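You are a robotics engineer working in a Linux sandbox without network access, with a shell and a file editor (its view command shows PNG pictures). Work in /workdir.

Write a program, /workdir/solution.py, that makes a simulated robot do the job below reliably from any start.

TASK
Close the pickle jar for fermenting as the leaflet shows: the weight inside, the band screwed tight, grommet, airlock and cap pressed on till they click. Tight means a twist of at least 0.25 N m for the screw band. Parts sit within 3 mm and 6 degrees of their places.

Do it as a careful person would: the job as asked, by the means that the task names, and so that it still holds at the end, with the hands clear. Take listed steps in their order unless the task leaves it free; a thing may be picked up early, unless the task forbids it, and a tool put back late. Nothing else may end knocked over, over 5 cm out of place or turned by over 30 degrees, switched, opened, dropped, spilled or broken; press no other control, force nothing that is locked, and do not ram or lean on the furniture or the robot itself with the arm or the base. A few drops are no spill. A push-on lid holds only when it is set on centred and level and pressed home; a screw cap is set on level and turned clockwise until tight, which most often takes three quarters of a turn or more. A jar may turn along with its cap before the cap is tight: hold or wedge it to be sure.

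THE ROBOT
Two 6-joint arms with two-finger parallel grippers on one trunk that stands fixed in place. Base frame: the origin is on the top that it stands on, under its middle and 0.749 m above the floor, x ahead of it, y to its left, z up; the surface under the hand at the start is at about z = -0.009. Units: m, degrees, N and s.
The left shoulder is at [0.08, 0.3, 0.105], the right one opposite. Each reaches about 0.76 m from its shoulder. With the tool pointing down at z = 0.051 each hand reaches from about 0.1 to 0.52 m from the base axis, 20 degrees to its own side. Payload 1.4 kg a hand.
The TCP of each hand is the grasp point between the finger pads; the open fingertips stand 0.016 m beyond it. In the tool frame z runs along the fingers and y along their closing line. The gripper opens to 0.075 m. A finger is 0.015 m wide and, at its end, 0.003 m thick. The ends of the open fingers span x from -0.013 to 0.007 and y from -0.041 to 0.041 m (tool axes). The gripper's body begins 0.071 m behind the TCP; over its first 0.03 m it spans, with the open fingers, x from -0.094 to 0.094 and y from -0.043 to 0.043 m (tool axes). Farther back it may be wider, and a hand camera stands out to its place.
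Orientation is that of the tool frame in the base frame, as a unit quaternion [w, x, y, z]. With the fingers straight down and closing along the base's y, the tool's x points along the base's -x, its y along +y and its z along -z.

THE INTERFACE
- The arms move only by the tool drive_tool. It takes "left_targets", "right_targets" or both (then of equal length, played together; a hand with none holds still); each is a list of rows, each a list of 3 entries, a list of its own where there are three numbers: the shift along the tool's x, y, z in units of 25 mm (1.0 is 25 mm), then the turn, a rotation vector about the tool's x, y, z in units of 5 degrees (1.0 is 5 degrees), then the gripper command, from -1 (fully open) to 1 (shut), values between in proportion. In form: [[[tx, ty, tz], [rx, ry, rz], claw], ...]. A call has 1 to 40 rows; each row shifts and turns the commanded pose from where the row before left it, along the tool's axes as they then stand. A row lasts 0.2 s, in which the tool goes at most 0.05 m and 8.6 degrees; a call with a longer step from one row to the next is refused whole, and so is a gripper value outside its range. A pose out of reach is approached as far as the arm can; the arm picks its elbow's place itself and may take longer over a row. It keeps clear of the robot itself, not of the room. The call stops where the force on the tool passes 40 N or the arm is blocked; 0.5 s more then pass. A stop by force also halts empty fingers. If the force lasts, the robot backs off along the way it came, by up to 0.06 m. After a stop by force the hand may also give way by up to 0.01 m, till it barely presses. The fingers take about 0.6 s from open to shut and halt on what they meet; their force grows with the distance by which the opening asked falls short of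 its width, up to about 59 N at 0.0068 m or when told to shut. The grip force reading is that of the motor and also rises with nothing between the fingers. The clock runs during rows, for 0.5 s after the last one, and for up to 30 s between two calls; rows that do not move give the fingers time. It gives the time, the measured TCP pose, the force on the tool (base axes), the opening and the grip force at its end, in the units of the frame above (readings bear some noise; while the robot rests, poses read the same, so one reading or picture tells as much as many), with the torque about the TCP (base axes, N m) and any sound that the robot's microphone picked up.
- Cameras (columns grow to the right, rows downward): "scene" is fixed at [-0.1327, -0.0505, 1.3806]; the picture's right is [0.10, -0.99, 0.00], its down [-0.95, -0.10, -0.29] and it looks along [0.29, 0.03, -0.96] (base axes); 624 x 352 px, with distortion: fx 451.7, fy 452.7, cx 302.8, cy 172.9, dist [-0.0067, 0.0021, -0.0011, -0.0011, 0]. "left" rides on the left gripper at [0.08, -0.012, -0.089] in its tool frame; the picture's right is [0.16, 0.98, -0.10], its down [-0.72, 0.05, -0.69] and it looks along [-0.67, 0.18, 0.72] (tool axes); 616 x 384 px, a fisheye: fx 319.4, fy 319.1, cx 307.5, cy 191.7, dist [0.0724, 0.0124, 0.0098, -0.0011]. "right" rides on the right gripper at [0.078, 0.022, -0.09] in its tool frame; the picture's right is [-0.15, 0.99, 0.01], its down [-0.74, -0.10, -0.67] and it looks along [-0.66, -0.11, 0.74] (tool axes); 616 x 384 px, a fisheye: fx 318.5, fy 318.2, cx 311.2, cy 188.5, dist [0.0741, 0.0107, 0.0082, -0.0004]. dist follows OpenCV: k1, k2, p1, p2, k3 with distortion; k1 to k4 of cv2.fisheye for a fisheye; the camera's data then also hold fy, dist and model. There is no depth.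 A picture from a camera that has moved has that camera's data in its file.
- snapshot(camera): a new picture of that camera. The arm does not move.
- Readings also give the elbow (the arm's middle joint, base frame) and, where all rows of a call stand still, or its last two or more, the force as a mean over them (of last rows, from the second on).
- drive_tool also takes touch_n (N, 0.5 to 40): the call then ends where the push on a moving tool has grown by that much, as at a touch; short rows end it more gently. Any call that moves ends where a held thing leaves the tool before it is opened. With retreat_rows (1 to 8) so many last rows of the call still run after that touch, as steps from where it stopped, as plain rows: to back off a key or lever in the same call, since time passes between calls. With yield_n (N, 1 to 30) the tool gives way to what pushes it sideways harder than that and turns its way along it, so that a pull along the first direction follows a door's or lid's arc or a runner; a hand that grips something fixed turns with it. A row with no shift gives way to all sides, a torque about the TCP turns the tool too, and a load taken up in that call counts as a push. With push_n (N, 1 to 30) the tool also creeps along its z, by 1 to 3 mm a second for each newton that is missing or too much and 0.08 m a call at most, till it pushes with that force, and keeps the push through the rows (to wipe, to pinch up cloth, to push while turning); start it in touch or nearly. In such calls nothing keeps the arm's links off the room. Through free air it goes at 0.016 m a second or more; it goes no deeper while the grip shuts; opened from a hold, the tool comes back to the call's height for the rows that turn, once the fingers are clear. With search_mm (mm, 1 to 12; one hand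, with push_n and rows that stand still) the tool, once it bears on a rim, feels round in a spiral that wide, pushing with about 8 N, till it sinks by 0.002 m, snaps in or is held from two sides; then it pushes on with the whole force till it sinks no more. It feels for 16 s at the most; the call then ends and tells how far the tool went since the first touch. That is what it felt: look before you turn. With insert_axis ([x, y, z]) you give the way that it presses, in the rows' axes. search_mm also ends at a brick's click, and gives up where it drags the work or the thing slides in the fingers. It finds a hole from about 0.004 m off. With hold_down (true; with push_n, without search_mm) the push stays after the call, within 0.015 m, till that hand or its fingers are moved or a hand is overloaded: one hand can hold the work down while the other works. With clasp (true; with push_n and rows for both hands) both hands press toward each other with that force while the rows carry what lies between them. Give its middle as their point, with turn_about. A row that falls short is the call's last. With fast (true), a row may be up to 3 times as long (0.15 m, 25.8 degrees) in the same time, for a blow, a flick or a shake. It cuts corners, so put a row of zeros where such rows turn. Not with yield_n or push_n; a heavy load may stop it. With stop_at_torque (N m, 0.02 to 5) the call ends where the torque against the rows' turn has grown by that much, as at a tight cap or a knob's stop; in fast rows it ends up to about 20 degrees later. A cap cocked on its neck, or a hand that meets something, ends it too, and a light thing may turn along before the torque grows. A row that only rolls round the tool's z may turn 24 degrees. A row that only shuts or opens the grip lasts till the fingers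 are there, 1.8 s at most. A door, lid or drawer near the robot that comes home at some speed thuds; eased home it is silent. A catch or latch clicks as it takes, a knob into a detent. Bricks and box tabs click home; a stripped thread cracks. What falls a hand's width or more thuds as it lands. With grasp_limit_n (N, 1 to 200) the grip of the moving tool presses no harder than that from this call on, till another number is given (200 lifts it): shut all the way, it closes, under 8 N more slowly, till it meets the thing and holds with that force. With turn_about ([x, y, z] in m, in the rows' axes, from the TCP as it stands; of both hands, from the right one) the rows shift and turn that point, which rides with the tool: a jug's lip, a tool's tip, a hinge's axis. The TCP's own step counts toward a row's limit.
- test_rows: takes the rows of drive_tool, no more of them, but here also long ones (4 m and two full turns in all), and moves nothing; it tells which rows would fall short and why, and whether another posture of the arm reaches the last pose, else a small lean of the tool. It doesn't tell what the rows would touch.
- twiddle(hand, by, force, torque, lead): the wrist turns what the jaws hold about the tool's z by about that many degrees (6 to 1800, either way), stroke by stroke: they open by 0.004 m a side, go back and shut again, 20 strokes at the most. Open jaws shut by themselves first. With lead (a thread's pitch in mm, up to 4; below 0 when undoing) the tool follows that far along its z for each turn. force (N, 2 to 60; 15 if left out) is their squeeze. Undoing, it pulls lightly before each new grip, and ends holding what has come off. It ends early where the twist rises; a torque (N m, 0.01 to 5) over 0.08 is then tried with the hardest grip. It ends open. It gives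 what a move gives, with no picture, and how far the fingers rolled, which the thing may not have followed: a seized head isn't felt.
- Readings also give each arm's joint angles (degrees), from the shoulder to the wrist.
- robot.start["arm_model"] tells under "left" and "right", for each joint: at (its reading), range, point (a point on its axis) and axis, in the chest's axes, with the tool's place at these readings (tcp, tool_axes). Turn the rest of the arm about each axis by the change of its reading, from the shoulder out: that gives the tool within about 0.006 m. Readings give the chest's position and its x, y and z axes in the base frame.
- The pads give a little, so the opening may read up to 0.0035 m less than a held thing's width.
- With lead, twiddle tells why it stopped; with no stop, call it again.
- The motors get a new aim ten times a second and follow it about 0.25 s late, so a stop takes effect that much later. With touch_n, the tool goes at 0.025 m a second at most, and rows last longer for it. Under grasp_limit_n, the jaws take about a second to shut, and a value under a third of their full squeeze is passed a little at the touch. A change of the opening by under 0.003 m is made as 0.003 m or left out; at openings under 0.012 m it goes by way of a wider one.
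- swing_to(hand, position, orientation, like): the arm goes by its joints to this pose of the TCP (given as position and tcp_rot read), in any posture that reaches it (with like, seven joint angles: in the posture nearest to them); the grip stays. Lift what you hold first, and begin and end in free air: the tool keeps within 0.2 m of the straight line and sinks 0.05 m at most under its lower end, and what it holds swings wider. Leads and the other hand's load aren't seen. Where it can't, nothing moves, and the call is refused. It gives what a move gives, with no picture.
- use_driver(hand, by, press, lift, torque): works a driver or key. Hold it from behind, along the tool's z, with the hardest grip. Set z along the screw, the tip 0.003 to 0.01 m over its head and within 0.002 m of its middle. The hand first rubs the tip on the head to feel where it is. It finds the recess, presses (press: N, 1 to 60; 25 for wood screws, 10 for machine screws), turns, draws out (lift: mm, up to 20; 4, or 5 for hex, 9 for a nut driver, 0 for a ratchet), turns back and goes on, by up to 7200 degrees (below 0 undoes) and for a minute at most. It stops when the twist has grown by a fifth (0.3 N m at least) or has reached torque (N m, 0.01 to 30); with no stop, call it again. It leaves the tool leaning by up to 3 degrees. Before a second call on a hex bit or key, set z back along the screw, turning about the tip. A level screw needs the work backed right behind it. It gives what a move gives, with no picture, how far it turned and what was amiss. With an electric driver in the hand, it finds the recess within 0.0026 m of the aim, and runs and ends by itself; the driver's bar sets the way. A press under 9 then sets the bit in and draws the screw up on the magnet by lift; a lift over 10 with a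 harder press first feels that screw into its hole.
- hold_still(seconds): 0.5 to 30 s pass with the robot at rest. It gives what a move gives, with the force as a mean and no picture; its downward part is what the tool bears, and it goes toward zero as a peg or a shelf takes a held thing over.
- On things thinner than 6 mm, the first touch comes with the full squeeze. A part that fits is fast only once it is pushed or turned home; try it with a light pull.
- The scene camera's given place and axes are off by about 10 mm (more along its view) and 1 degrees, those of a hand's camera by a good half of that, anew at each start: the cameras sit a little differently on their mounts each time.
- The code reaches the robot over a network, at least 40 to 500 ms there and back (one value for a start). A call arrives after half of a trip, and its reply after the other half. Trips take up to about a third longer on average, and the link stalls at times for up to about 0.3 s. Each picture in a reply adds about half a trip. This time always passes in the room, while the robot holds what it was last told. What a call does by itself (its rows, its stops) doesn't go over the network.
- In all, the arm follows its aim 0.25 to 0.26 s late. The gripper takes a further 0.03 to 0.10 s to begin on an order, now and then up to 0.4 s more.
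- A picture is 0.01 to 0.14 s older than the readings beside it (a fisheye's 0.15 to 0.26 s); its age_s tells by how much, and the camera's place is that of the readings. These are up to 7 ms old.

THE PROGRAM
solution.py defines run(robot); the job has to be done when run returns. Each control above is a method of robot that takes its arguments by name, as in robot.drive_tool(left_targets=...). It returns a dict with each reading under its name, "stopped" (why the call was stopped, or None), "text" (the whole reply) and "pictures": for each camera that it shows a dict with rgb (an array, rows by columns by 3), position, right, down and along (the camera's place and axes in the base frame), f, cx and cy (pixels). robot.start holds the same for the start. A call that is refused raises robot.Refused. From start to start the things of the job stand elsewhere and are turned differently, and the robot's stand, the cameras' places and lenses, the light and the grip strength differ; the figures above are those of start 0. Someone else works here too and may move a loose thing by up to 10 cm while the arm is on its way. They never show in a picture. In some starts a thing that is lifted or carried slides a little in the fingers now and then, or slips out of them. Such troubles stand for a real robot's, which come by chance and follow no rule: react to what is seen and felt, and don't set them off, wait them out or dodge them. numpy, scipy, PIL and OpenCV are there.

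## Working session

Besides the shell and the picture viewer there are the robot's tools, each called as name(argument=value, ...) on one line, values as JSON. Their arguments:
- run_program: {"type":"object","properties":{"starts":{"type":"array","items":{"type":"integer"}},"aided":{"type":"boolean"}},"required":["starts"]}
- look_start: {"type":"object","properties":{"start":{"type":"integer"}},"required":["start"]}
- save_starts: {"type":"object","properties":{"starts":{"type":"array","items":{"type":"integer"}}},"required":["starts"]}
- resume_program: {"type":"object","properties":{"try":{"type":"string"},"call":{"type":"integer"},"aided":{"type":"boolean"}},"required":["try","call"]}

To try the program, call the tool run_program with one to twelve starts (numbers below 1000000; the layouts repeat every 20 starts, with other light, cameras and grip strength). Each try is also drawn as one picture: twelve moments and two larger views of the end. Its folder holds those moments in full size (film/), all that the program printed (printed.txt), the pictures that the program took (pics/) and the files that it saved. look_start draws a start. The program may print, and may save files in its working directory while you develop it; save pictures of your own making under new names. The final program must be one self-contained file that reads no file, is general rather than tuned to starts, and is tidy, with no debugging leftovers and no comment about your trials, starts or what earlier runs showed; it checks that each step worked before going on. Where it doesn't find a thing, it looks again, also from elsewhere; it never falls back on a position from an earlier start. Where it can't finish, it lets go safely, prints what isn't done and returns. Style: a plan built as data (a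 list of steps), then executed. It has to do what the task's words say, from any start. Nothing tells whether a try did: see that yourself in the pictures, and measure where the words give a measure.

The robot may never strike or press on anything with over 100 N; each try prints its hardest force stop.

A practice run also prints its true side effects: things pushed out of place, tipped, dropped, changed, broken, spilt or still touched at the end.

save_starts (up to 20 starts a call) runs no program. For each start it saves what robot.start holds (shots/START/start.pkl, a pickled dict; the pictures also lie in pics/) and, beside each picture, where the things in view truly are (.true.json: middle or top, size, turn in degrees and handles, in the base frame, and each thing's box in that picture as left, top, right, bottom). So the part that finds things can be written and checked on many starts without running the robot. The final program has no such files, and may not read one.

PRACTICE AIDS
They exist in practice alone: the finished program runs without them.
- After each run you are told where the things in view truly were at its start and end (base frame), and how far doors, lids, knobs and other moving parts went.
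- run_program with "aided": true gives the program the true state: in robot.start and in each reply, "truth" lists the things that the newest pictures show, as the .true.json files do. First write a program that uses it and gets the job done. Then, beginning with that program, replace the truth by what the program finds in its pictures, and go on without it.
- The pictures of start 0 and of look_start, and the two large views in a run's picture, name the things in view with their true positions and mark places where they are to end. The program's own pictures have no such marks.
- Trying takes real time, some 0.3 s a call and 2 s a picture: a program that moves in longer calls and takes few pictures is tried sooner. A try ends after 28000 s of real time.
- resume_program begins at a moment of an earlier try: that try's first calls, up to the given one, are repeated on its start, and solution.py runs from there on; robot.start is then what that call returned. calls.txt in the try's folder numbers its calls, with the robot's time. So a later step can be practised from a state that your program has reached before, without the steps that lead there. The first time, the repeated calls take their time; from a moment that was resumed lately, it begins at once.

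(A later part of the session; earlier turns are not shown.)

```bash
cd /workdir && cat src/s7_hands.py
```

```text
# ---------------------------------------------------------------- taking and setting down

LIGHT_GRIP, FIRM_GRIP = 8, 50  # newtons
TIPPED = 7 * DEG  # a part that seems to lean less than this stands level
AWKWARD, HOPELESS = 16, 40  # the costs of a poor grip, and of a part that cannot be gripped at all
STEEP = 42 * DEG  # the greatest pitch of the hand at which it can press a part down
LEAST_ROOM, PADDING = 1.5 * MM, 8 * MM  # the gap that the hand should leave, and how much the models overstate sizes


def crowding(room, least=LEAST_ROOM):
    """The cost of leaving little room round the hand."""
    return np.where(room < least, np.inf, 300 * np.maximum(0, 0.012 - room))


def stretching(joints):
    """The cost of a nearly straight elbow, with which the hand cannot be placed finely."""
    return 7 * np.maximum(0, joints[:, 2] + 52 * DEG)


class Handler(Workcell):
    """Picks parts up however they lie, and sets them down."""

    def __init__(self, robot):
        super().__init__(robot)
        self.failed_grips, self.least_room = [], LEAST_ROOM

    @contextmanager
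    def trying(self, tool):
        """Remembers a grip if what is done with it fails, so that another one is tried next."""
        self.failed_grips.append(tool)
        yield
        self.failed_grips.pop()

    def pitch_costs(self, arm, part, foot):
        """Pitches of the hand from a part's axis, and their costs, if its foot has to be held at a given place.

        With no such place, they tell how hard it will be to stand the part upright.
        """
        if foot is None:
            pitches = np.arange(-145, 170, 5)
            return pitches * DEG, abs(pitches - 10) / 12 + np.interp(abs(pitches), (50, 70, 135, 170), (0, 9, 9, 17))
        pitches = np.arange(10, 68 if part is AIRLOCK else 40, 2) * DEG
        axes = hand_axes(arm.bearing_to(foot), pitches)
        pitches = pitches[arm.slack(Pose(foot + part.grip.height * UP - apply(axes, PINCH), axes)) > 6 * DEG]
        return pitches, 8 * pitches

    def choose_grip(self, arm, part, foot, near=0.0):
        """The cost of the best grip on a part, and its tool pose. near is the cost of moving the joints."""
        pose, grip = self.world.poses[part], part.grip
        pitches, costs = self.pitch_costs(arm, part, foot)
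        if not len(pitches):
            return np.inf, None
        axes = frame(pose.axis) @ hand_axes(*grid(YAWS, pitches).T)
        slant = np.minimum(abs(axes[:, 2, 1]) * grip.opening / 2, (3 + 3 * norm(pose.axis * FLAT) ** 2) * MM)
        pinch, lowest = pose.at(grip.height), pose.to_world(part.shape.hull)[:, 2].min() + 2 * MM + PINCH_HEIGHT + slant
        tools = Pose(pinch - apply(axes, PINCH + arm.sign * grip.offset * LEFT), axes)
        tools = tools.shifted(along(np.maximum(0, lowest - pinch[2]), UP))
        from_above = (axes[:, 2, 2] < -0.6) & (axes[:, 2, 0] < (0.42 if grip.offset else 0.65))
        costs = np.where(from_above, np.tile(costs, len(YAWS)) + 150 * slant, np.inf)
        for failed in self.failed_grips:
            costs += 3 * (norm(tools.place - failed.place) < 0.04) * (abs(axes[..., 1] @ failed.axes[:, 1]) > 0.92)
        ignore = [part, JAR] if self.world.on_jar(pinch) else [part]

        def rate(poses, joints):
            backed = arm.model.joints(poses.shifted(-0.025 * poses.axis))
            room = np.minimum(*(self.room(arm, each, grip.opening, ignore, low=True, alone=True)
                                for each in (joints, backed)))
            return crowding(room, self.least_room) + stretching(joints) + near * abs(joints - arm.joints).sum(1)

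        index, cost = self.best_posture(arm, tools, costs, rate)
        return cost + 4 * abs(norm((pose.place - arm.model.linkage.base) * FLAT) - 0.3), tools[index]

    def grip_cost(self, part, foot):
        return min(HOPELESS, *(self.choose_grip(arm.unloaded(), part, foot)[0] for arm in self.arms))

    def fetch_cost(self, part, foot):
        """How hard it is to get a part into a good grip, at once or by way of setting it down elsewhere."""
        cost = self.grip_cost(part, foot)
        return cost if cost < 7 else min(cost, 5 + self.grip_cost(part, None))

    def examine(self, arm, part):
        """Looks at a part from close by and notes how it lies. Tells whether it stands level on the ground."""
        world, view = self.world, self.look(arm)
        known = world.poses.pop(part)
        guesses = world.ways_to_rest(part, known.at(part.shape.middle)) + [known]
        pose = world.right_way_round([view], part, world.match([view], part, guesses, 0.014, 0.7), 2 * known.axis)
        if pose.support < 2 * part.proof:
            pose = best_of([pose, world.search([view], part)])
        if not world.note(part, pose):
            raise Setback(f'the {part.name} is not where it was')
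        middle = pose.at(part.shape.middle)
        level = world.ways_to_rest(part, middle * FLAT)[0]
        if angle_between(pose.axis, UP) > TIPPED or abs(level.place - pose.place)[2] > 6 * MM:
            return False
        foot = middle - part.shape.middle * UP
        world.poses[part] = Pose(foot, np.eye(3), doubt=depth_doubt(view, part.shape, middle))
        self.weigh_height(part, level.place[2], 1.5 * MM)
        return True

    def weigh_height(self, part, height, doubt):
        """Corrects where a picture showed a part to be by what else is known of the height of its foot."""
        pose = self.world.poses[part]
        pose.place = blend([(pose.place, pose.doubt), (pose.place * FLAT + height * UP, scatter(UP, doubt, 0.1))])

    def standoff(self, arm, part, tool):
        """A posture a little behind a grip, or above that if there is no room, from which to look at the part."""
        backed = tool.shifted(-0.025 * tool.axis)
        options = np.array([arm.model.joints(arm.within_reach(backed.shifted(0.02 * way)))
                            for way in (-tool.axis, UP, 0)])
        return options[np.minimum(self.room(arm, options, ignore=[part], alone=True), 0.01).argmax()]

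    def grasp(self, part, foot=None, leeway=HOPELESS - AWKWARD):
        """Grips a part so that its foot can be held at a given place, and returns the arm.

        Returns None if that is worse by more than leeway than setting the part down elsewhere first.
        """
        for _ in range(4):
            offers = {arm: self.choose_grip(arm, part, foot) for arm in self.arms}
            arm = min(offers, key=lambda each: offers[each][0])
            cost, planned = offers[arm]
            if cost > min(AWKWARD, self.fetch_cost(part, foot)) + leeway:
                return None
            self.make_way(arm, arm.model.joints(planned))
            arm.opening = part.grip.opening
            with self.trying(planned):
                self.travel(arm, self.standoff(arm, part, planned))
            level = self.examine(arm, part)
            cost, tool = self.choose_grip(arm, part, foot, near=2)
            change = tool.seen_from(planned)
            if np.isfinite(cost) and norm(change.place) < 0.02 and norm(turn_vector(change.axes)) < 20 * DEG:
                with self.trying(tool):
                    self.close_on(arm, part, tool, level)
                self.least_room = LEAST_ROOM
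                return arm
        raise Setback(f'the pictures do not agree on how the {part.name} lies')

    def close_on(self, arm, part, tool, level):
        """Brings the open fingers from close by to a tool pose, and shuts them on the part."""
        grip = part.grip
        arm.settle(tool.shifted(-0.008 * tool.axis), 1.5 * MM)
        if level and part not in (JAR, WEIGHT, AIRLOCK) and self.can_touch_ground(arm, part, tool):
            tool = self.feel_ground(arm, part, tool)
        else:
            arm.move(tool, pace=4 * MM)
            if arm.force[2] > 9 and arm.height_over(tool) < 4 * MM:
                tool = tool.shifted((arm.height_over(tool) + MM) * UP)
        for _ in range(3):
            arm.settle(tool, MM, pace=4 * MM)
            arm.set_fingers(0.0, LIGHT_GRIP)
            if arm.height_over(tool) < 1.5 * MM:
                break
            arm.set_fingers(grip.opening)
        hold = self.world.poses[part].seen_from(arm.tool)
        arm.set_fingers(0.0, grip.force)
        if not 0.5 * grip.width < arm.width < grip.width + 0.01:
            raise Setback(f'the fingers did not close on the {part.name}')
        del self.world.poses[part]
        centring = (arm.sign * grip.offset - hold.at(grip.tip)[1]) * LEFT
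        arm.load, arm.hold = part, Pose(hold.place + centring, frame(hold.axis))

    def take(self, part, *terms):
        """Grasps a part on the given terms and lifts it. Returns the arm, or None."""
        arm = self.grasp(part, *terms)
        if arm:
            tool = arm.tool
            with self.trying(tool):
                arm.move(tool.shifted(0.014 * UP), pace=5 * MM)
                arm.move(tool.shifted(0.03 * UP))
            self.check_hold(arm, self.look(arm), lengthwise=0.5 * MM, across=3 * MM)
        return arm

    def can_touch_ground(self, arm, part, tool):
        lowered = arm.model.joints(tool.shifted(-part.grip.tip * UP))
        return -0.65 < tool.axes[2, 0] < 0.45 and self.room(arm, lowered[None], ignore=[part], low=True) > MM

    def feel_ground(self, arm, part, tool):
        """Touches the ground beside a part with the open fingers, and corrects its place and the grip by that."""
        pose = self.world.poses[part]
        error, before = arm.lower(tool.shifted(-part.grip.tip * UP), 4, 5 * MM), pose.place
        if error > max(5 * MM, part.grip.tip):
            raise Setback(f'the fingers did not come down beside the {part.name}')
        if abs(error) < 5 * MM:
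            self.weigh_height(part, before[2] + error, 0.2 * MM)
        return tool.shifted(pose.place - before)

    def check_hold(self, arm, view, lengthwise=1.5 * MM, across=0.6 * MM, proof=0.0):
        """Sees how the part sits between the fingers, given how sure its place along and across its axis is."""
        part, tool, held = arm.load, arm.tool, arm.held
        if arm.width < 0.8 * part.grip.width:
            return
        swings = turn(grid(spread(12, 12) if part.grip.offset else [0], spread(40, 4), [0]) * DEG)
        guesses = [held] + [tool.carrying(arm.hold.turned(each, PINCH)) for each in swings]
        tip = part.grip.tip
        seen = sight(view, part.shape, guesses, 7 * MM, part.grip.play, tip)
        if seen.support > max(proof, part.proof):
            slide = seen.at(tip) - held.at(tip)
            doubt, prior = seen.doubt[:3, :3], scatter(held.axis, lengthwise, across)
            if slide @ np.linalg.solve(doubt + prior, slide) > 5:
                prior += scatter(tool.axes[:, 1], 0.0, 4 * MM)
            arm.hold = seen.shifted(blend([(np.zeros(3), doubt), (-slide, prior)])).seen_from(tool)

    def let_go(self, arm, target, pushing=False):
        """Eases off unless told to keep pushing, opens the fingers and lifts the hand. Notes where the part is."""
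        part, rest = arm.load, target.shifted(arm.height_over(target) * UP) if pushing else arm.ease_off(target)
        self.world.poses[part], arm.load = arm.held, None
        arm.set_fingers(part.grip.width + 0.009)
        arm.move(rest.shifted(0.016 * UP), pace=6 * MM)
        arm.move(rest.shifted(0.016 * UP - 0.03 * rest.axis))

    def holding_at(self, arm, pose):
        """The tool pose, facing away from the arm's base, that holds its load at a pose."""
        tool = Pose(pose.place, frame(pose.axis)).carrying(upright(np.zeros(3)).seen_from(arm.hold))
        yaw = arm.bearing_to(pose.place) + np.pi / 2 - bearing(tool.axes[:, 1])
        return tool.turned(about(pose.axis, yaw), pose.place)

    def spot_costs(self, part, spots, arms):
        """How bad places are for standing a part: crowded, on the board's edge, near the mast or out of best reach."""
        world = self.world
        spots = spots * FLAT + along(world.ground(spots), UP)
        room = world.room(spots[..., None, :] + along([0.04, 0.11], UP), np.array([0, 0.04]), [part], low=True)
        reach = np.max([abs(norm(spots - arm.model.linkage.base) - 0.37) for arm in arms], 0)
        return (reach + 0.8 * np.maximum(0, part.shape.radius + 0.065 - room) + (room < part.shape.radius + 0.022)
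                + (abs(world.beyond_board(spots)) < part.shape.radius + 8 * MM) + np.maximum(0, 0.25 - spots[..., 0]))

    def free_spots(self, part, arms, count):
        chart = Chart(0.01, np.array([[0.21, -0.3], [0.45, 0.31]]))
        return [spot + self.world.ground(spot) * UP
                for spot, _ in chart.peaks(-self.spot_costs(part, chart.points, arms), count, 0.035)]

    def regrip_cost(self, part, pose):
        """How hard it would be to stand a part up that is left at a pose: the airlock on the jar, others anywhere."""
        poses = self.world.poses
        poses[part] = pose
        cost = self.grip_cost(part, poses[JAR].at(part.seat + 0.02) if part is AIRLOCK and JAR in poses else None)
        del poses[part]
        return cost

    def way_down(self, arm, spot, drop, lying):
        """The cost of the best way to leave the held part at a spot, letting it fall by drop, and its tool pose."""
        part, outward = arm.load, heading(arm.bearing_to(spot))
        level, yaws = self.holding_at(arm, upright(spot)), about(UP, YAWS[::4 if lying else 2])
        if lying:
            onward = [self.regrip_cost(part, self.world.resting(part.shape, spot, axis)) for axis in yaws @ outward]
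            costs = {side * (90 * DEG + miss): np.roll(onward, len(yaws) // 2 * (side < 0)) + 10 * abs(miss)
                     for side in (1, -1) for miss in spread(20, 10) * DEG}
        else:
            costs = {tilt: np.full(len(yaws), 14 * abs(tilt) / part.shape.toppling)
                     for tilt in spread(0.75 * part.shape.toppling, 5 * DEG)}
        tools = []
        for tipping in about(np.cross(UP, outward), list(costs)):
            rest = self.world.resting(part.shape, spot, tipping @ UP)
            tools.append(level.turned(tipping, spot).shifted(rest.place - spot + drop * UP).turned(yaws, spot))
        tools = Pose(np.vstack([tool.place for tool in tools]), np.vstack([tool.axes for tool in tools]))

        def rate(poses, joints):
            backed = arm.model.joints(poses.shifted(0.016 * UP - 0.03 * poses.axis))
            rooms = [self.room(arm, each, part.grip.opening, low=True, alone=True) for each in (joints, backed)]
            return crowding(np.minimum(*rooms)) + stretching(joints)

        index, cost = self.best_posture(arm, tools, np.concatenate(list(costs.values())), rate)
        return cost, tools[index]

    def set_down(self, arm, spot=None):
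        """Stands the held part on a free spot as nearly upright as the hand can hold it, or else lays it down."""
        part = arm.load
        spots = self.free_spots(part, [arm], 2) + self.free_spots(part, self.arms, 2) if spot is None else [spot]
        lyings = {AIRLOCK: [True], GROMMET: [False, True], FLOAT: [False, True]}.get(part, [False])
        for drop, lying in product([0] if part is JAR else [0, 0.02, 0.045, 0.07, 0.09, 0.11, 0.13], lyings):
            cost, target = min((self.way_down(arm, each, drop, lying) for each in spots), key=lambda way: way[0])
            if np.isfinite(cost):
                self.travel(arm, arm.model.joints(arm.within_reach(target.shifted(0.025 * UP))))
                arm.settle(target.shifted(8 * MM * UP), 2 * MM)
                arm.lower(target, 10 if part is JAR else 3, 6 * MM)
                return self.let_go(arm, target)
        self.leave(arm)
        raise Setback(f'there is no way to stand the {part.name} up')

    def leave(self, arm):
        """Lowers the held part on to whatever is under it, and lets go."""
        target = arm.tool.shifted((self.world.table - arm.held.place[2]) * UP)
        arm.lower(target, 6, 6 * MM)
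        self.let_go(arm, target)

    def rearrange(self, part):
        """Moves a part that cannot be gripped well as it lies, or else a neighbour that is in the way.

        Where neither can be done, tighter grips are allowed for the next attempt.
        """
        poses = self.world.poses
        gaps = {each: norm((pose.place - poses[part].place) * FLAT) for each, pose in poses.items()
                if each is part or each not in (AIRLOCK, JAR)}
        for each in sorted(gaps, key=gaps.get):
            arm = gaps[each] < 0.11 and self.take(each)
            if arm:
                with self.trying(arm.tool):
                    return self.set_down(arm)
        del poses[part]
        self.least_room = max(self.least_room - 3 * MM, -PADDING)
        raise Setback(f'there is no way to grip the {part.name}')

    def fetch(self, part, foot):
        """Gets a part into a hand, in a grip in which its foot can be brought to a place. Returns the arm."""
        for arm in self.arms:
            tool = arm.load is part and self.holding_at(arm, upright(foot))
            if tool and arm.slack(tool) > 2 * DEG and angle_between(tool.axis, -UP) < STEEP:
                return arm
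            if arm.load:
                self.set_down(arm)
        if part not in self.world.poses:
            self.find(part)
        for leeway in (0, 3, 6, 12):
            arm = self.take(part, foot, leeway)
            if arm:
                return arm
            self.rearrange(part)
        raise Setback(f'there is no good grip on the {part.name}')
```

```bash
cd /workdir && cat src/s5_arm.py src/s6_cell.py
```

```text
# ---------------------------------------------------------------- moving an arm

class Setback(Exception):
    """An attempt went wrong in a way that another attempt may put right."""


class Link:
    """The robot's controls. Counts how often push fits were heard to snap home, and to pop out again."""

    def __init__(self, robot):
        self.robot, self.snaps, self.pops = robot, 0, 0

    def call(self, control, **arguments):
        try:
            reply = getattr(self.robot, control)(**arguments)
        except self.robot.Refused as refusal:
            raise Setback(f'{control} was refused: {refusal}') from refusal
        heard = str(reply.get('heard'))
        self.snaps += heard.count('snap')
        self.pops += heard.count('pop')
        return reply

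    def picture(self, camera):
        return self.call('snapshot', camera=camera)['pictures'][camera]


def stepped(a, b, count):
    return [a + (b - a) * (i + 1) / count for i in range(count)]


class Arm:
    """One arm. The poses that it is given are true ones; its model turns them into commands."""
    WRIST_GIVE = np.array([0, 0, 0, 0.1, 0.1, 0])  # radians for each newton metre

    def __init__(self, link, side):
        self.link, self.side, self.sign = link, side, 1 if side == 'left' else -1
        start = link.robot.start
        self.note(start)
        linkage = Linkage(start['arm_model'][side], np.array(start['chest position']))
        self.model = ArmModel(linkage, self.reading, View(start['pictures'][side]), self.width)
        self.aim, self.trim, self.adrift, self.opening = self.reading, np.zeros(6), True, FULL_OPENING
        self.load = self.hold = self.dropped = None

    def note(self, reply):
        axes = Rotation.from_quat(np.roll(reply[f'{self.side}_tcp_rot'], -1)).as_matrix()
        self.reading = Pose(np.array(reply[f'{self.side}_position']), axes)
        self.force = np.array(reply.get(f'{self.side}_mean force', reply[f'{self.side}_force']))
        self.moment = np.array(reply[f'{self.side}_moment'])
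        self.width = reply[f'{self.side}_gripper_width']

    @property
    def joints(self):
        return self.model.linkage.joints(self.reading.place, self.reading.axes)

    @property
    def tool(self):
        return self.model.true(self.reading)

    @property
    def held(self):
        """Where the part in the hand is."""
        return self.tool.carrying(self.hold)

    def unloaded(self):
        """This arm as it would be with nothing in its hand."""
        arm = copy(self)
        arm.load = None
        return arm

    def slack(self, pose):
        return self.model.slack(self.model.joints(pose))

    def height_over(self, target):
        return (self.tool.place - target.place)[2]

    def bearing_to(self, point):
        return bearing(point - self.model.linkage.base)

    def look(self):
        return self.model.view(self.link.picture(self.side), self.width)

    def spheres(self, joints, opening):
        """Middles and radii of spheres that cover the hand, its load, the arm and, last of all, its foot."""
        hand = [(*point, 0.029) for point in grid([-0.072, -0.040, -0.005], spread(0.072, 0.036), [-0.09])]
        hand += [(*point, 0.016) for point in grid([-0.083, -0.066], spread(0.051, 0.017), [-0.06])]
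        hand += [(*self.model.mount.place, 0.026), (0.03, 0, -0.13, 0.02), (-0.044, 0, -0.125, 0.04)]
        for near, far in zip(FINGER_SECTIONS, FINGER_SECTIONS[1:]):
            for front, _, _, back in stepped(far, near, 4):
                radius = back[1] / 2
                hand += [(x, side * (opening / 2 + radius), front[2] - 1.5 * MM, radius)
                         for side in (1, -1) for x in np.linspace(front[0] + radius, back[0] - radius, 3)]
        if self.load:
            hull = self.load.shape.hull
            hand += [(*point, 0) for point in self.hold.to_world(np.vstack([hull, hull[::2] * [0.5, 0.5, 1]]))]
        hand, tool, chain = np.array(hand), self.model.pose(joints), self.model.skeleton(joints)
        shares = np.r_[5, 4.5, np.linspace(4, 3, 6), np.linspace(2, 1, 7), 0.5]
        links = np.maximum(0, 1 - abs(shares[:, None] - np.arange(6))) @ chain
        middles = tool.place[..., None, :] + hand[:, :3] @ np.swapaxes(tool.axes, -1, -2)
        pitched_back = np.maximum(0, tool.axes[..., 2, :1])
        droop = 0.25 * np.minimum(0, hand[:, 0]) * (hand[:, 3] > 0) * pitched_back
        return np.concatenate([middles + along(droop, UP), links], -2), np.r_[hand[:, 3], [0.045] * len(shares)]

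    def own_room(self, joints, middles, radii):
        """The least gap between the hand's spheres and the arm's own base and upper arm."""
        middles, radii = middles[:, radii < 0.045], radii[radii < 0.045]
        chain = self.model.skeleton(joints)[:, :, None]
        gaps = []
        for a, b, radius in ((chain[:, 0], chain[:, 1], 0.06), (chain[:, 1], chain[:, 2], 0.05)):
            share = np.clip(dot(middles - a, b - a) / dot(b - a, b - a), 0, 1)
            gaps.append(norm(middles - a - along(share, b - a)) - radius - radii)
        return np.min(gaps, (0, 2))

    def within_reach(self, pose):
        """A pose, pitched up about the foot of the load as far as the arm needs in order to reach it."""
        centre = pose.to_world(self.hold.place) if self.load else pose.place
        pitched = pose.turned(about(heading(self.model.joints(pose)[0] - np.pi / 2), np.arange(60) * DEG), centre)
        return pitched[np.argmax(self.slack(pitched) > DEG)]

    def posture(self, degrees):
        return np.radians(degrees) * [self.sign, 1, 1, 1, self.sign, self.sign]

    def raised(self, joints, height, reach):
        """A posture like the given one, with the tool at least that high and at most that far out."""
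        tool = self.model.pose(joints)
        out = (tool.place - self.model.linkage.base) * FLAT
        shift = max(0, height - tool.place[2]) * UP - max(0, norm(out) - reach) * heading(joints[0])
        tool = self.within_reach(tool.shifted(shift))
        return self.model.joints(tool) if shift.any() and self.slack(tool) > 0 else joints

    def path(self, postures):
        """Joint angles, one set for each row, that lead through the postures."""
        rows = []
        for a, b in zip(postures, postures[1:]):
            places, axes = self.model.linkage.pose(np.array([a] + stepped(a, b, 10)))
            turns = norm(turn_vector(np.swapaxes(axes[:-1], 1, 2) @ axes[1:]))
            count = 10 * max(norm(np.diff(places, axis=0)).max() / 0.025, turns.max() / (7 * DEG))
            rows += stepped(a, b, int(count + 0.99))
        return np.array(rows or postures[-1:])

    def drive(self, aims, **options):
        """Commands a series of poses as they are read. Returns why it stopped early, if it did."""
        claw = 1 - 2 * min(self.opening / FULL_OPENING, 1)
        for first in range(0, len(aims), 40):
            chunk = aims[first:first + 40]
            steps = [after.seen_from(before) for before, after in zip([self.aim] + chunk, chunk)]
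            rows = [[(step.place / 0.025).tolist(), (turn_vector(step.axes) / (5 * DEG)).tolist(), claw]
                    for step in steps]
            reply = self.link.call('drive_tool', **{f'{self.side}_targets': rows}, **options)
            self.note(reply)
            self.aim = chunk[-1]
            stop = reply['stopped'] or next((key for key in reply if 'out of reach' in key), '')
            if stop:
                self.aim, self.trim, self.adrift = self.reading, np.zeros(6), True
            if self.load and ('left the tool' in stop or self.width < 0.4 * self.load.grip.width):
                self.dropped, self.load = self.load, None
                raise Setback(f'the {self.dropped.name} slipped out of the fingers')
            if stop:
                return stop
        return None

    def command(self, target, push=0.0):
        """The aim for a true pose, allowing for how the wrist gives under a downward push."""
        joints = self.model.joints(target)
        levers = (self.model.pose(joints + 1e-4 * np.eye(6)).place - self.model.pose(joints).place)[:, 2] / 1e-4
        joints = np.clip(joints + self.trim - push * levers * self.WRIST_GIVE, *self.model.limits)
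        return Pose(*self.model.linkage.pose(joints))

    def line_to(self, aim, pace):
        step = aim.seen_from(self.aim)
        whole = np.r_[step.place, turn_vector(step.axes)]
        count = 1 + int(max(norm(whole[:3]) / pace, norm(whole[3:]) / (5 * DEG)))
        return [self.aim.carrying(Pose(way[:3], turn(way[3:]))) for way in stepped(0, whole, count)]

    def move(self, target, pace=0.012, push=0.0, **options):
        """Goes straight to a pose, by at most pace in each row."""
        target = self.within_reach(target)
        if self.slack(target) < -2 * DEG:
            raise Setback('a pose is out of reach')
        aims = self.line_to(self.command(target, push), pace)
        return self.drive(aims + aims[-1:] * 2, **options)

    def settle(self, target, tolerance=0.6 * MM, pace=0.012):
        """Goes to a pose in free air and takes out what the soft joints fall short by."""
        target = self.within_reach(target)
        for attempt in range(8):
            stop = self.move(target, pace)
            miss = self.tool.seen_from(target)
            if stop or norm(miss.place) > (0.003 if norm(self.force) > 13 else 0.018):
                raise Setback('the hand met something on its way')
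            if max(norm(miss.place), 0.025 * norm(turn_vector(miss.axes))) < max(tolerance, attempt * 0.3 * MM):
                return
            self.trim += (0.8 if attempt < 3 else 0.4) * (self.model.joints(target) - self.joints)
        raise Setback('the hand does not come to rest where it should')

    def lower(self, target, force, beyond):
        """Goes down to a pose, or a little beyond it, till a force or a click ends that. Returns the height left."""
        height, push, friction, snaps = self.height_over(target), 0.0, None, self.link.snaps
        while push < force and self.link.snaps == snaps and self.height_over(target) > -beyond:
            height -= 2 * MM if friction is None or height < 0.012 or push > 3 else 4 * MM
            aim, before = target.shifted(height * UP), self.tool
            if self.move(aim, push=push) or height < -0.05:
                break
            friction = min(self.force[2], 4.0) if friction is None else friction
            push = max(0.0, self.force[2] - friction)
            if push < 3 and self.height_over(before) < -0.7 * MM:
                centred = self.tool.shifted((aim.place - self.tool.place) * FLAT)
                self.trim += 0.6 * (self.model.joints(centred) - self.joints)
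        return self.height_over(target)

    def ease_off(self, target):
        """Rises over a pose till the hand barely pushes down, and returns where it then is."""
        for _ in range(5):
            if self.force[2] < 7:
                break
            self.move(target.shifted((self.height_over(target) - MM) * UP))
        return target.shifted(self.height_over(target) * UP)

    def follow(self, path):
        """Goes along a path of joint angles through free air. If it is stopped, it backs off and returns why."""
        if self.adrift:
            self.aim, self.adrift = self.reading, False
            quaternion = np.roll(Rotation.from_matrix(self.aim.axes).as_quat(), 1).tolist()
            with suppress(Setback):
                self.link.call('swing_to', hand=self.side, position=self.aim.place.tolist(), orientation=quaternion)
        self.trim = np.zeros(6)
        aims = Pose(*self.model.linkage.pose(path))
        stop = self.drive(self.line_to(aims[0], 0.04) + [aims[i] for i in [*range(1, len(path)), -1, -1]])
        if self.load is not JAR and norm(self.force) > 9 and norm(self.reading.place - self.aim.place) > 8 * MM:
            stop = 'the hand bears on something'
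        if stop:
            self.drive(self.line_to(aims[max(0, norm(path - self.joints).argmin() - 3)], 0.012))
        return stop

    def set_fingers(self, opening, force=None):
        self.opening = opening
        self.drive([self.aim] * 2, **({'grasp_limit_n': force} if force else {}))


# ---------------------------------------------------------------- planning and looking

# Joint angles of the left arm in degrees; the right arm mirrors them.
PARKED, ASIDE = (45, 114, -78, -1, 0, 0), (95, 80, -30, -3, 0, 0)
SURVEY = [(28, 106, -85, 0, -42, -83), (-15, 106, -85, 0, -42, -83), (-15, 110, -87, -7, 0, 0),
          (-52, 112, -88, -2, 0, 0), (-62, 106, -85, 0, 42, 83)]
YAWS = np.arange(-180, 180, 7.5) * DEG
# What the robot wants kept free: a gap between its arms, and a box of this half size round the base of each.
BERTH, GUARD = 0.022, np.array([0.042, 0.1, 0.066])


class Workcell:
    """Both arms and the scene camera, with the moves and looks that every skill is made of."""

    def __init__(self, robot):
        self.link, self.scene_camera, self.world = Link(robot), FixedCamera(), None
        self.arms = [Arm(self.link, 'left'), Arm(self.link, 'right')]
        self.tours = dict.fromkeys(self.arms, 0)
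        self.berth = BERTH

    def other(self, arm):
        return self.arms[arm.side == 'left']

    def look(self, arm=None):
        """A view from an arm's camera, or from the scene camera."""
        view = arm.look() if arm else View(self.link.picture('scene'), self.scene_camera)
        view.arms = [body for each in self.arms
                     for body in each.model.bodies(each.joints, each.width)[:2 if each is arm else None]]
        return view

    def room(self, arm, joints, opening=None, ignore=(), low=False, alone=False):
        """The least gap that an arm leaves at each of several postures; if alone, once the other arm is aside."""
        middles, radii = arm.spheres(joints, max(arm.width, arm.opening) if opening is None else opening)
        other = self.other(arm)
        others, other_radii = other.spheres(other.posture(ASIDE) if alone else other.joints, other.width)
        berth = BERTH if alone else self.berth
        between = [((cdist(points, others) - other_radii).min(1) - radii).min() - berth for points in middles]
        as_read = middles + (arm.model.linkage.pose(joints)[0] - arm.model.pose(joints).place)[:, None]
        guards = [(box_distance(as_read - each.model.linkage.base, GUARD) - radii)[:, radii < 0.045].min(1)
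                  for each in self.arms]
        things = self.world.room(middles[:, :-1], radii[:-1], ignore, low & (radii[:-1] < 0.02))
        return np.min([things, arm.own_room(joints, middles, radii), between, *guards], 0)

    def way_out(self, arm, joints):
        """Postures that lead up from a given one, each as far from everything as a short step can get."""
        postures, steps = [joints], 0.015 * inclined((0, 25, 50), 45)
        while len(postures) < 12 and self.room(arm, postures[-1][None]) < 0.03:
            tool = arm.model.pose(postures[-1])
            options = np.array([arm.model.joints(arm.within_reach(tool.shifted(step))) for step in steps])
            postures.append(options[np.argmax(self.room(arm, options) - (arm.model.slack(options) < 0))])
        return postures

    def routes(self, arm, goal):
        """Yields paths of joint angles to a goal, the low and plain ones first."""
        for exits in (lambda joints: [joints], lambda joints: self.way_out(arm, joints)):
            leaving, arriving = exits(arm.joints), exits(goal)[::-1]
            ends = leaving[-1], arriving[0]
            lowest = min(arm.model.pose(joints).place[2] for joints in ends)
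            for height, reach in [(-1, 1), *product(np.arange(lowest + 0.02, 0.39, 0.025), (1, 0.26, 0.2))]:
                raised = [arm.raised(joints, height, 1) for joints in ends]
                drawn_in = [arm.raised(joints, height, reach) for joints in ends]
                yield arm.path([*leaving, raised[0], *drawn_in, raised[1], *arriving])

    def route(self, arm, goal):
        """The first path to a goal that keeps well clear of everything, or else the clearest one, or None."""
        ends = np.array([arm.joints, goal])
        if not self.world:
            return arm.path(ends)
        end_rooms, end_places = self.room(arm, ends) - MM, arm.model.pose(ends).place * FLAT
        best, best_lack = None, np.inf
        for path in self.routes(arm, goal):
            room, gone = self.room(arm, path), cdist(arm.model.pose(path).place * FLAT, end_places)
            lack = (np.minimum(0.015, (end_rooms + 0.3 * gone).min(1)) - room).max()
            if lack < 0:
                return path
            if lack < best_lack and room.min() > min(3 * MM, end_rooms.min() - 2 * MM):
                best, best_lack = path, lack
        return best

    def travel(self, arm, goal):
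        """Moves an arm to a posture, after the other one if that is in the way."""
        if self.world and self.room(arm, goal[None]) < min(0.012, self.room(arm, goal[None], alone=True)):
            self.make_way(arm, goal)
        path = self.route(arm, goal)
        if path is None:
            self.make_way(arm, goal)
            path = self.route(arm, goal)
        self.pursue(arm, path)

    def make_way(self, arm, goal):
        """Parks the other arm, or leans it right aside if an arm has to work near its shoulder."""
        other, ends = self.other(arm), arm.model.pose(np.array([arm.joints, goal])).place
        self.park(other, ASIDE if norm((ends - other.model.linkage.base) * FLAT).min() < 0.3 else PARKED)

    def park(self, arm, posture=PARKED):
        if min(abs(arm.posture(each) - arm.joints).max() for each in (posture, ASIDE)) > 5 * DEG:
            self.pursue(arm, self.route(arm, arm.posture(posture)))

    def pursue(self, arm, path):
        if path is None:
            raise Setback('there is no free way for the arm')
        if arm.follow(path):
            self.berth = min(self.berth + 0.015, 0.05)
            raise Setback('the arm was stopped on its way')

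    def best_posture(self, arm, tools, costs, rate):
        """The index and the cost of the best of an array of tool poses; rate gives more costs for those in reach."""
        joints = arm.model.joints(tools)
        slack = arm.model.slack(joints)
        costs = costs + abs(joints[:, 4]) + 0.7 * abs(joints[:, 5]) + 3 * np.maximum(0, 8 * DEG - slack)
        usable = np.flatnonzero((slack > 2 * DEG) & np.isfinite(costs))
        if not len(usable):
            return 0, np.inf
        costs = costs[usable] + rate(tools[usable], joints[usable])
        return usable[costs.argmin()], costs.min()

    def watch(self, arm, point, beside=None):
        """Aims an empty hand's camera at a point between its open fingers, across the view of the other hand."""
        yaws, pitches, distances = grid(YAWS[::2], np.arange(3, 45, 8) * DEG, np.arange(0.19, 0.4, 0.02)).T
        axes, eye = hand_axes(yaws, pitches), arm.model.mount.place
        rays = apply(axes, unit([0.018, 0, 0.03] - eye))
        tools = Pose(point - along(distances, rays) - apply(axes, eye), axes)
        other = self.other(arm)
        costs = 20 * distances
        if beside:
            costs += 4 * dot(rays, unit(point - other.model.camera_on(other.tool).place)) ** 2
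        others, radii = other.spheres(other.joints, other.width)

        def rate(poses, joints):
            to_eyes = unit(poses.place + apply(poses.axes, eye) - point)
            lines = point + along(np.arange(0.04, 0.18, 0.02)[:, None], to_eyes)
            hidden = (cdist(lines.reshape(-1, 3), others) - radii).reshape(len(lines), len(joints), -1).min((0, 2))
            hidden = np.minimum(hidden, self.world.room(np.swapaxes(lines[1:], 0, 1), 0))
            cramped = self.room(arm, joints, FULL_OPENING) < 0.014
            return np.where(cramped, np.inf, 150 * np.maximum(0, 0.02 - hidden) + 0.2 * abs(joints - arm.joints).sum(1))

        index, cost = self.best_posture(arm, tools, costs, rate)
        if np.isfinite(cost):
            arm.opening = FULL_OPENING
            self.travel(arm, arm.model.joints(tools[index]))
        return np.isfinite(cost)

    def tour(self, arm):
        """Views of the table from an empty hand, from somewhat different places each time."""
        views, veer = [], (0, 8, -7, 4)[self.tours[arm] % 4] * DEG * np.eye(6)[0]
        self.tours[arm] += 1
        arm.opening = 0.0
        for joints in arm.posture(SURVEY) + veer:
            with suppress(Setback):
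                if not self.world or self.room(arm, joints[None], alone=True) > 0.012:
                    self.travel(arm, joints)
                    views.append(self.look(arm))
        self.park(arm)
        return views

    def survey(self, _):
        """Looks over the table from many places, calibrates the arms and finds the parts."""
        self.world = None
        for arm in self.arms:
            arm.opening = 0.0
            arm.follow(arm.path([arm.joints, arm.raised(arm.joints, 0.2, 1), arm.raised(arm.joints, 0.27, 0.22),
                                 arm.posture(PARKED)]))
        views = [self.look()] + [view for arm in self.arms for view in self.tour(arm)]
        world = World(views, self.arms)
        if sum(world.note(part, world.search(views, part)) for part in PARTS) < len(PARTS) - 2:
            raise Setback('too few of the parts were seen')
        self.world = world

    def close_view(self, point):
        """A view of a point from the nearest empty hand that can get one."""
        for arm in sorted(self.arms, key=lambda each: norm(each.model.linkage.base - point)):
            if not arm.load and self.watch(arm, point):
                return self.look(arm)
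        raise Setback('no hand can get a close view')

    def find(self, part):
        """Looks for a part: from where the cameras are, from all round, and from close to whatever might be it."""
        world, views = self.world, [self.look(arm) for arm in (None, *self.arms)]
        for arm in (None, *(each for each in self.arms if not each.load)):
            with suppress(Setback):
                views += self.tour(arm) + [self.look()] if arm else []
            world.poses[part] = likeliest = world.search(views, part)
            if likeliest.support * world.odds(likeliest.place) > 1.5 * part.proof:
                return
            with suppress(Setback):
                if likeliest.support > 0.4 * part.proof:
                    middle = likeliest.at(part.shape.middle)
                    views.append(self.close_view(middle))
                    seen = world.match(views[-1:], part, world.ways_to_rest(part, middle), 0.014)
                    if world.note(part, world.right_way_round(views[-1:], part, seen, 2 * likeliest.axis), 1.2):
                        return
        if not world.note(part, world.poses.pop(part)):
            raise Setback(f'the {part.name} is nowhere to be seen')
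```

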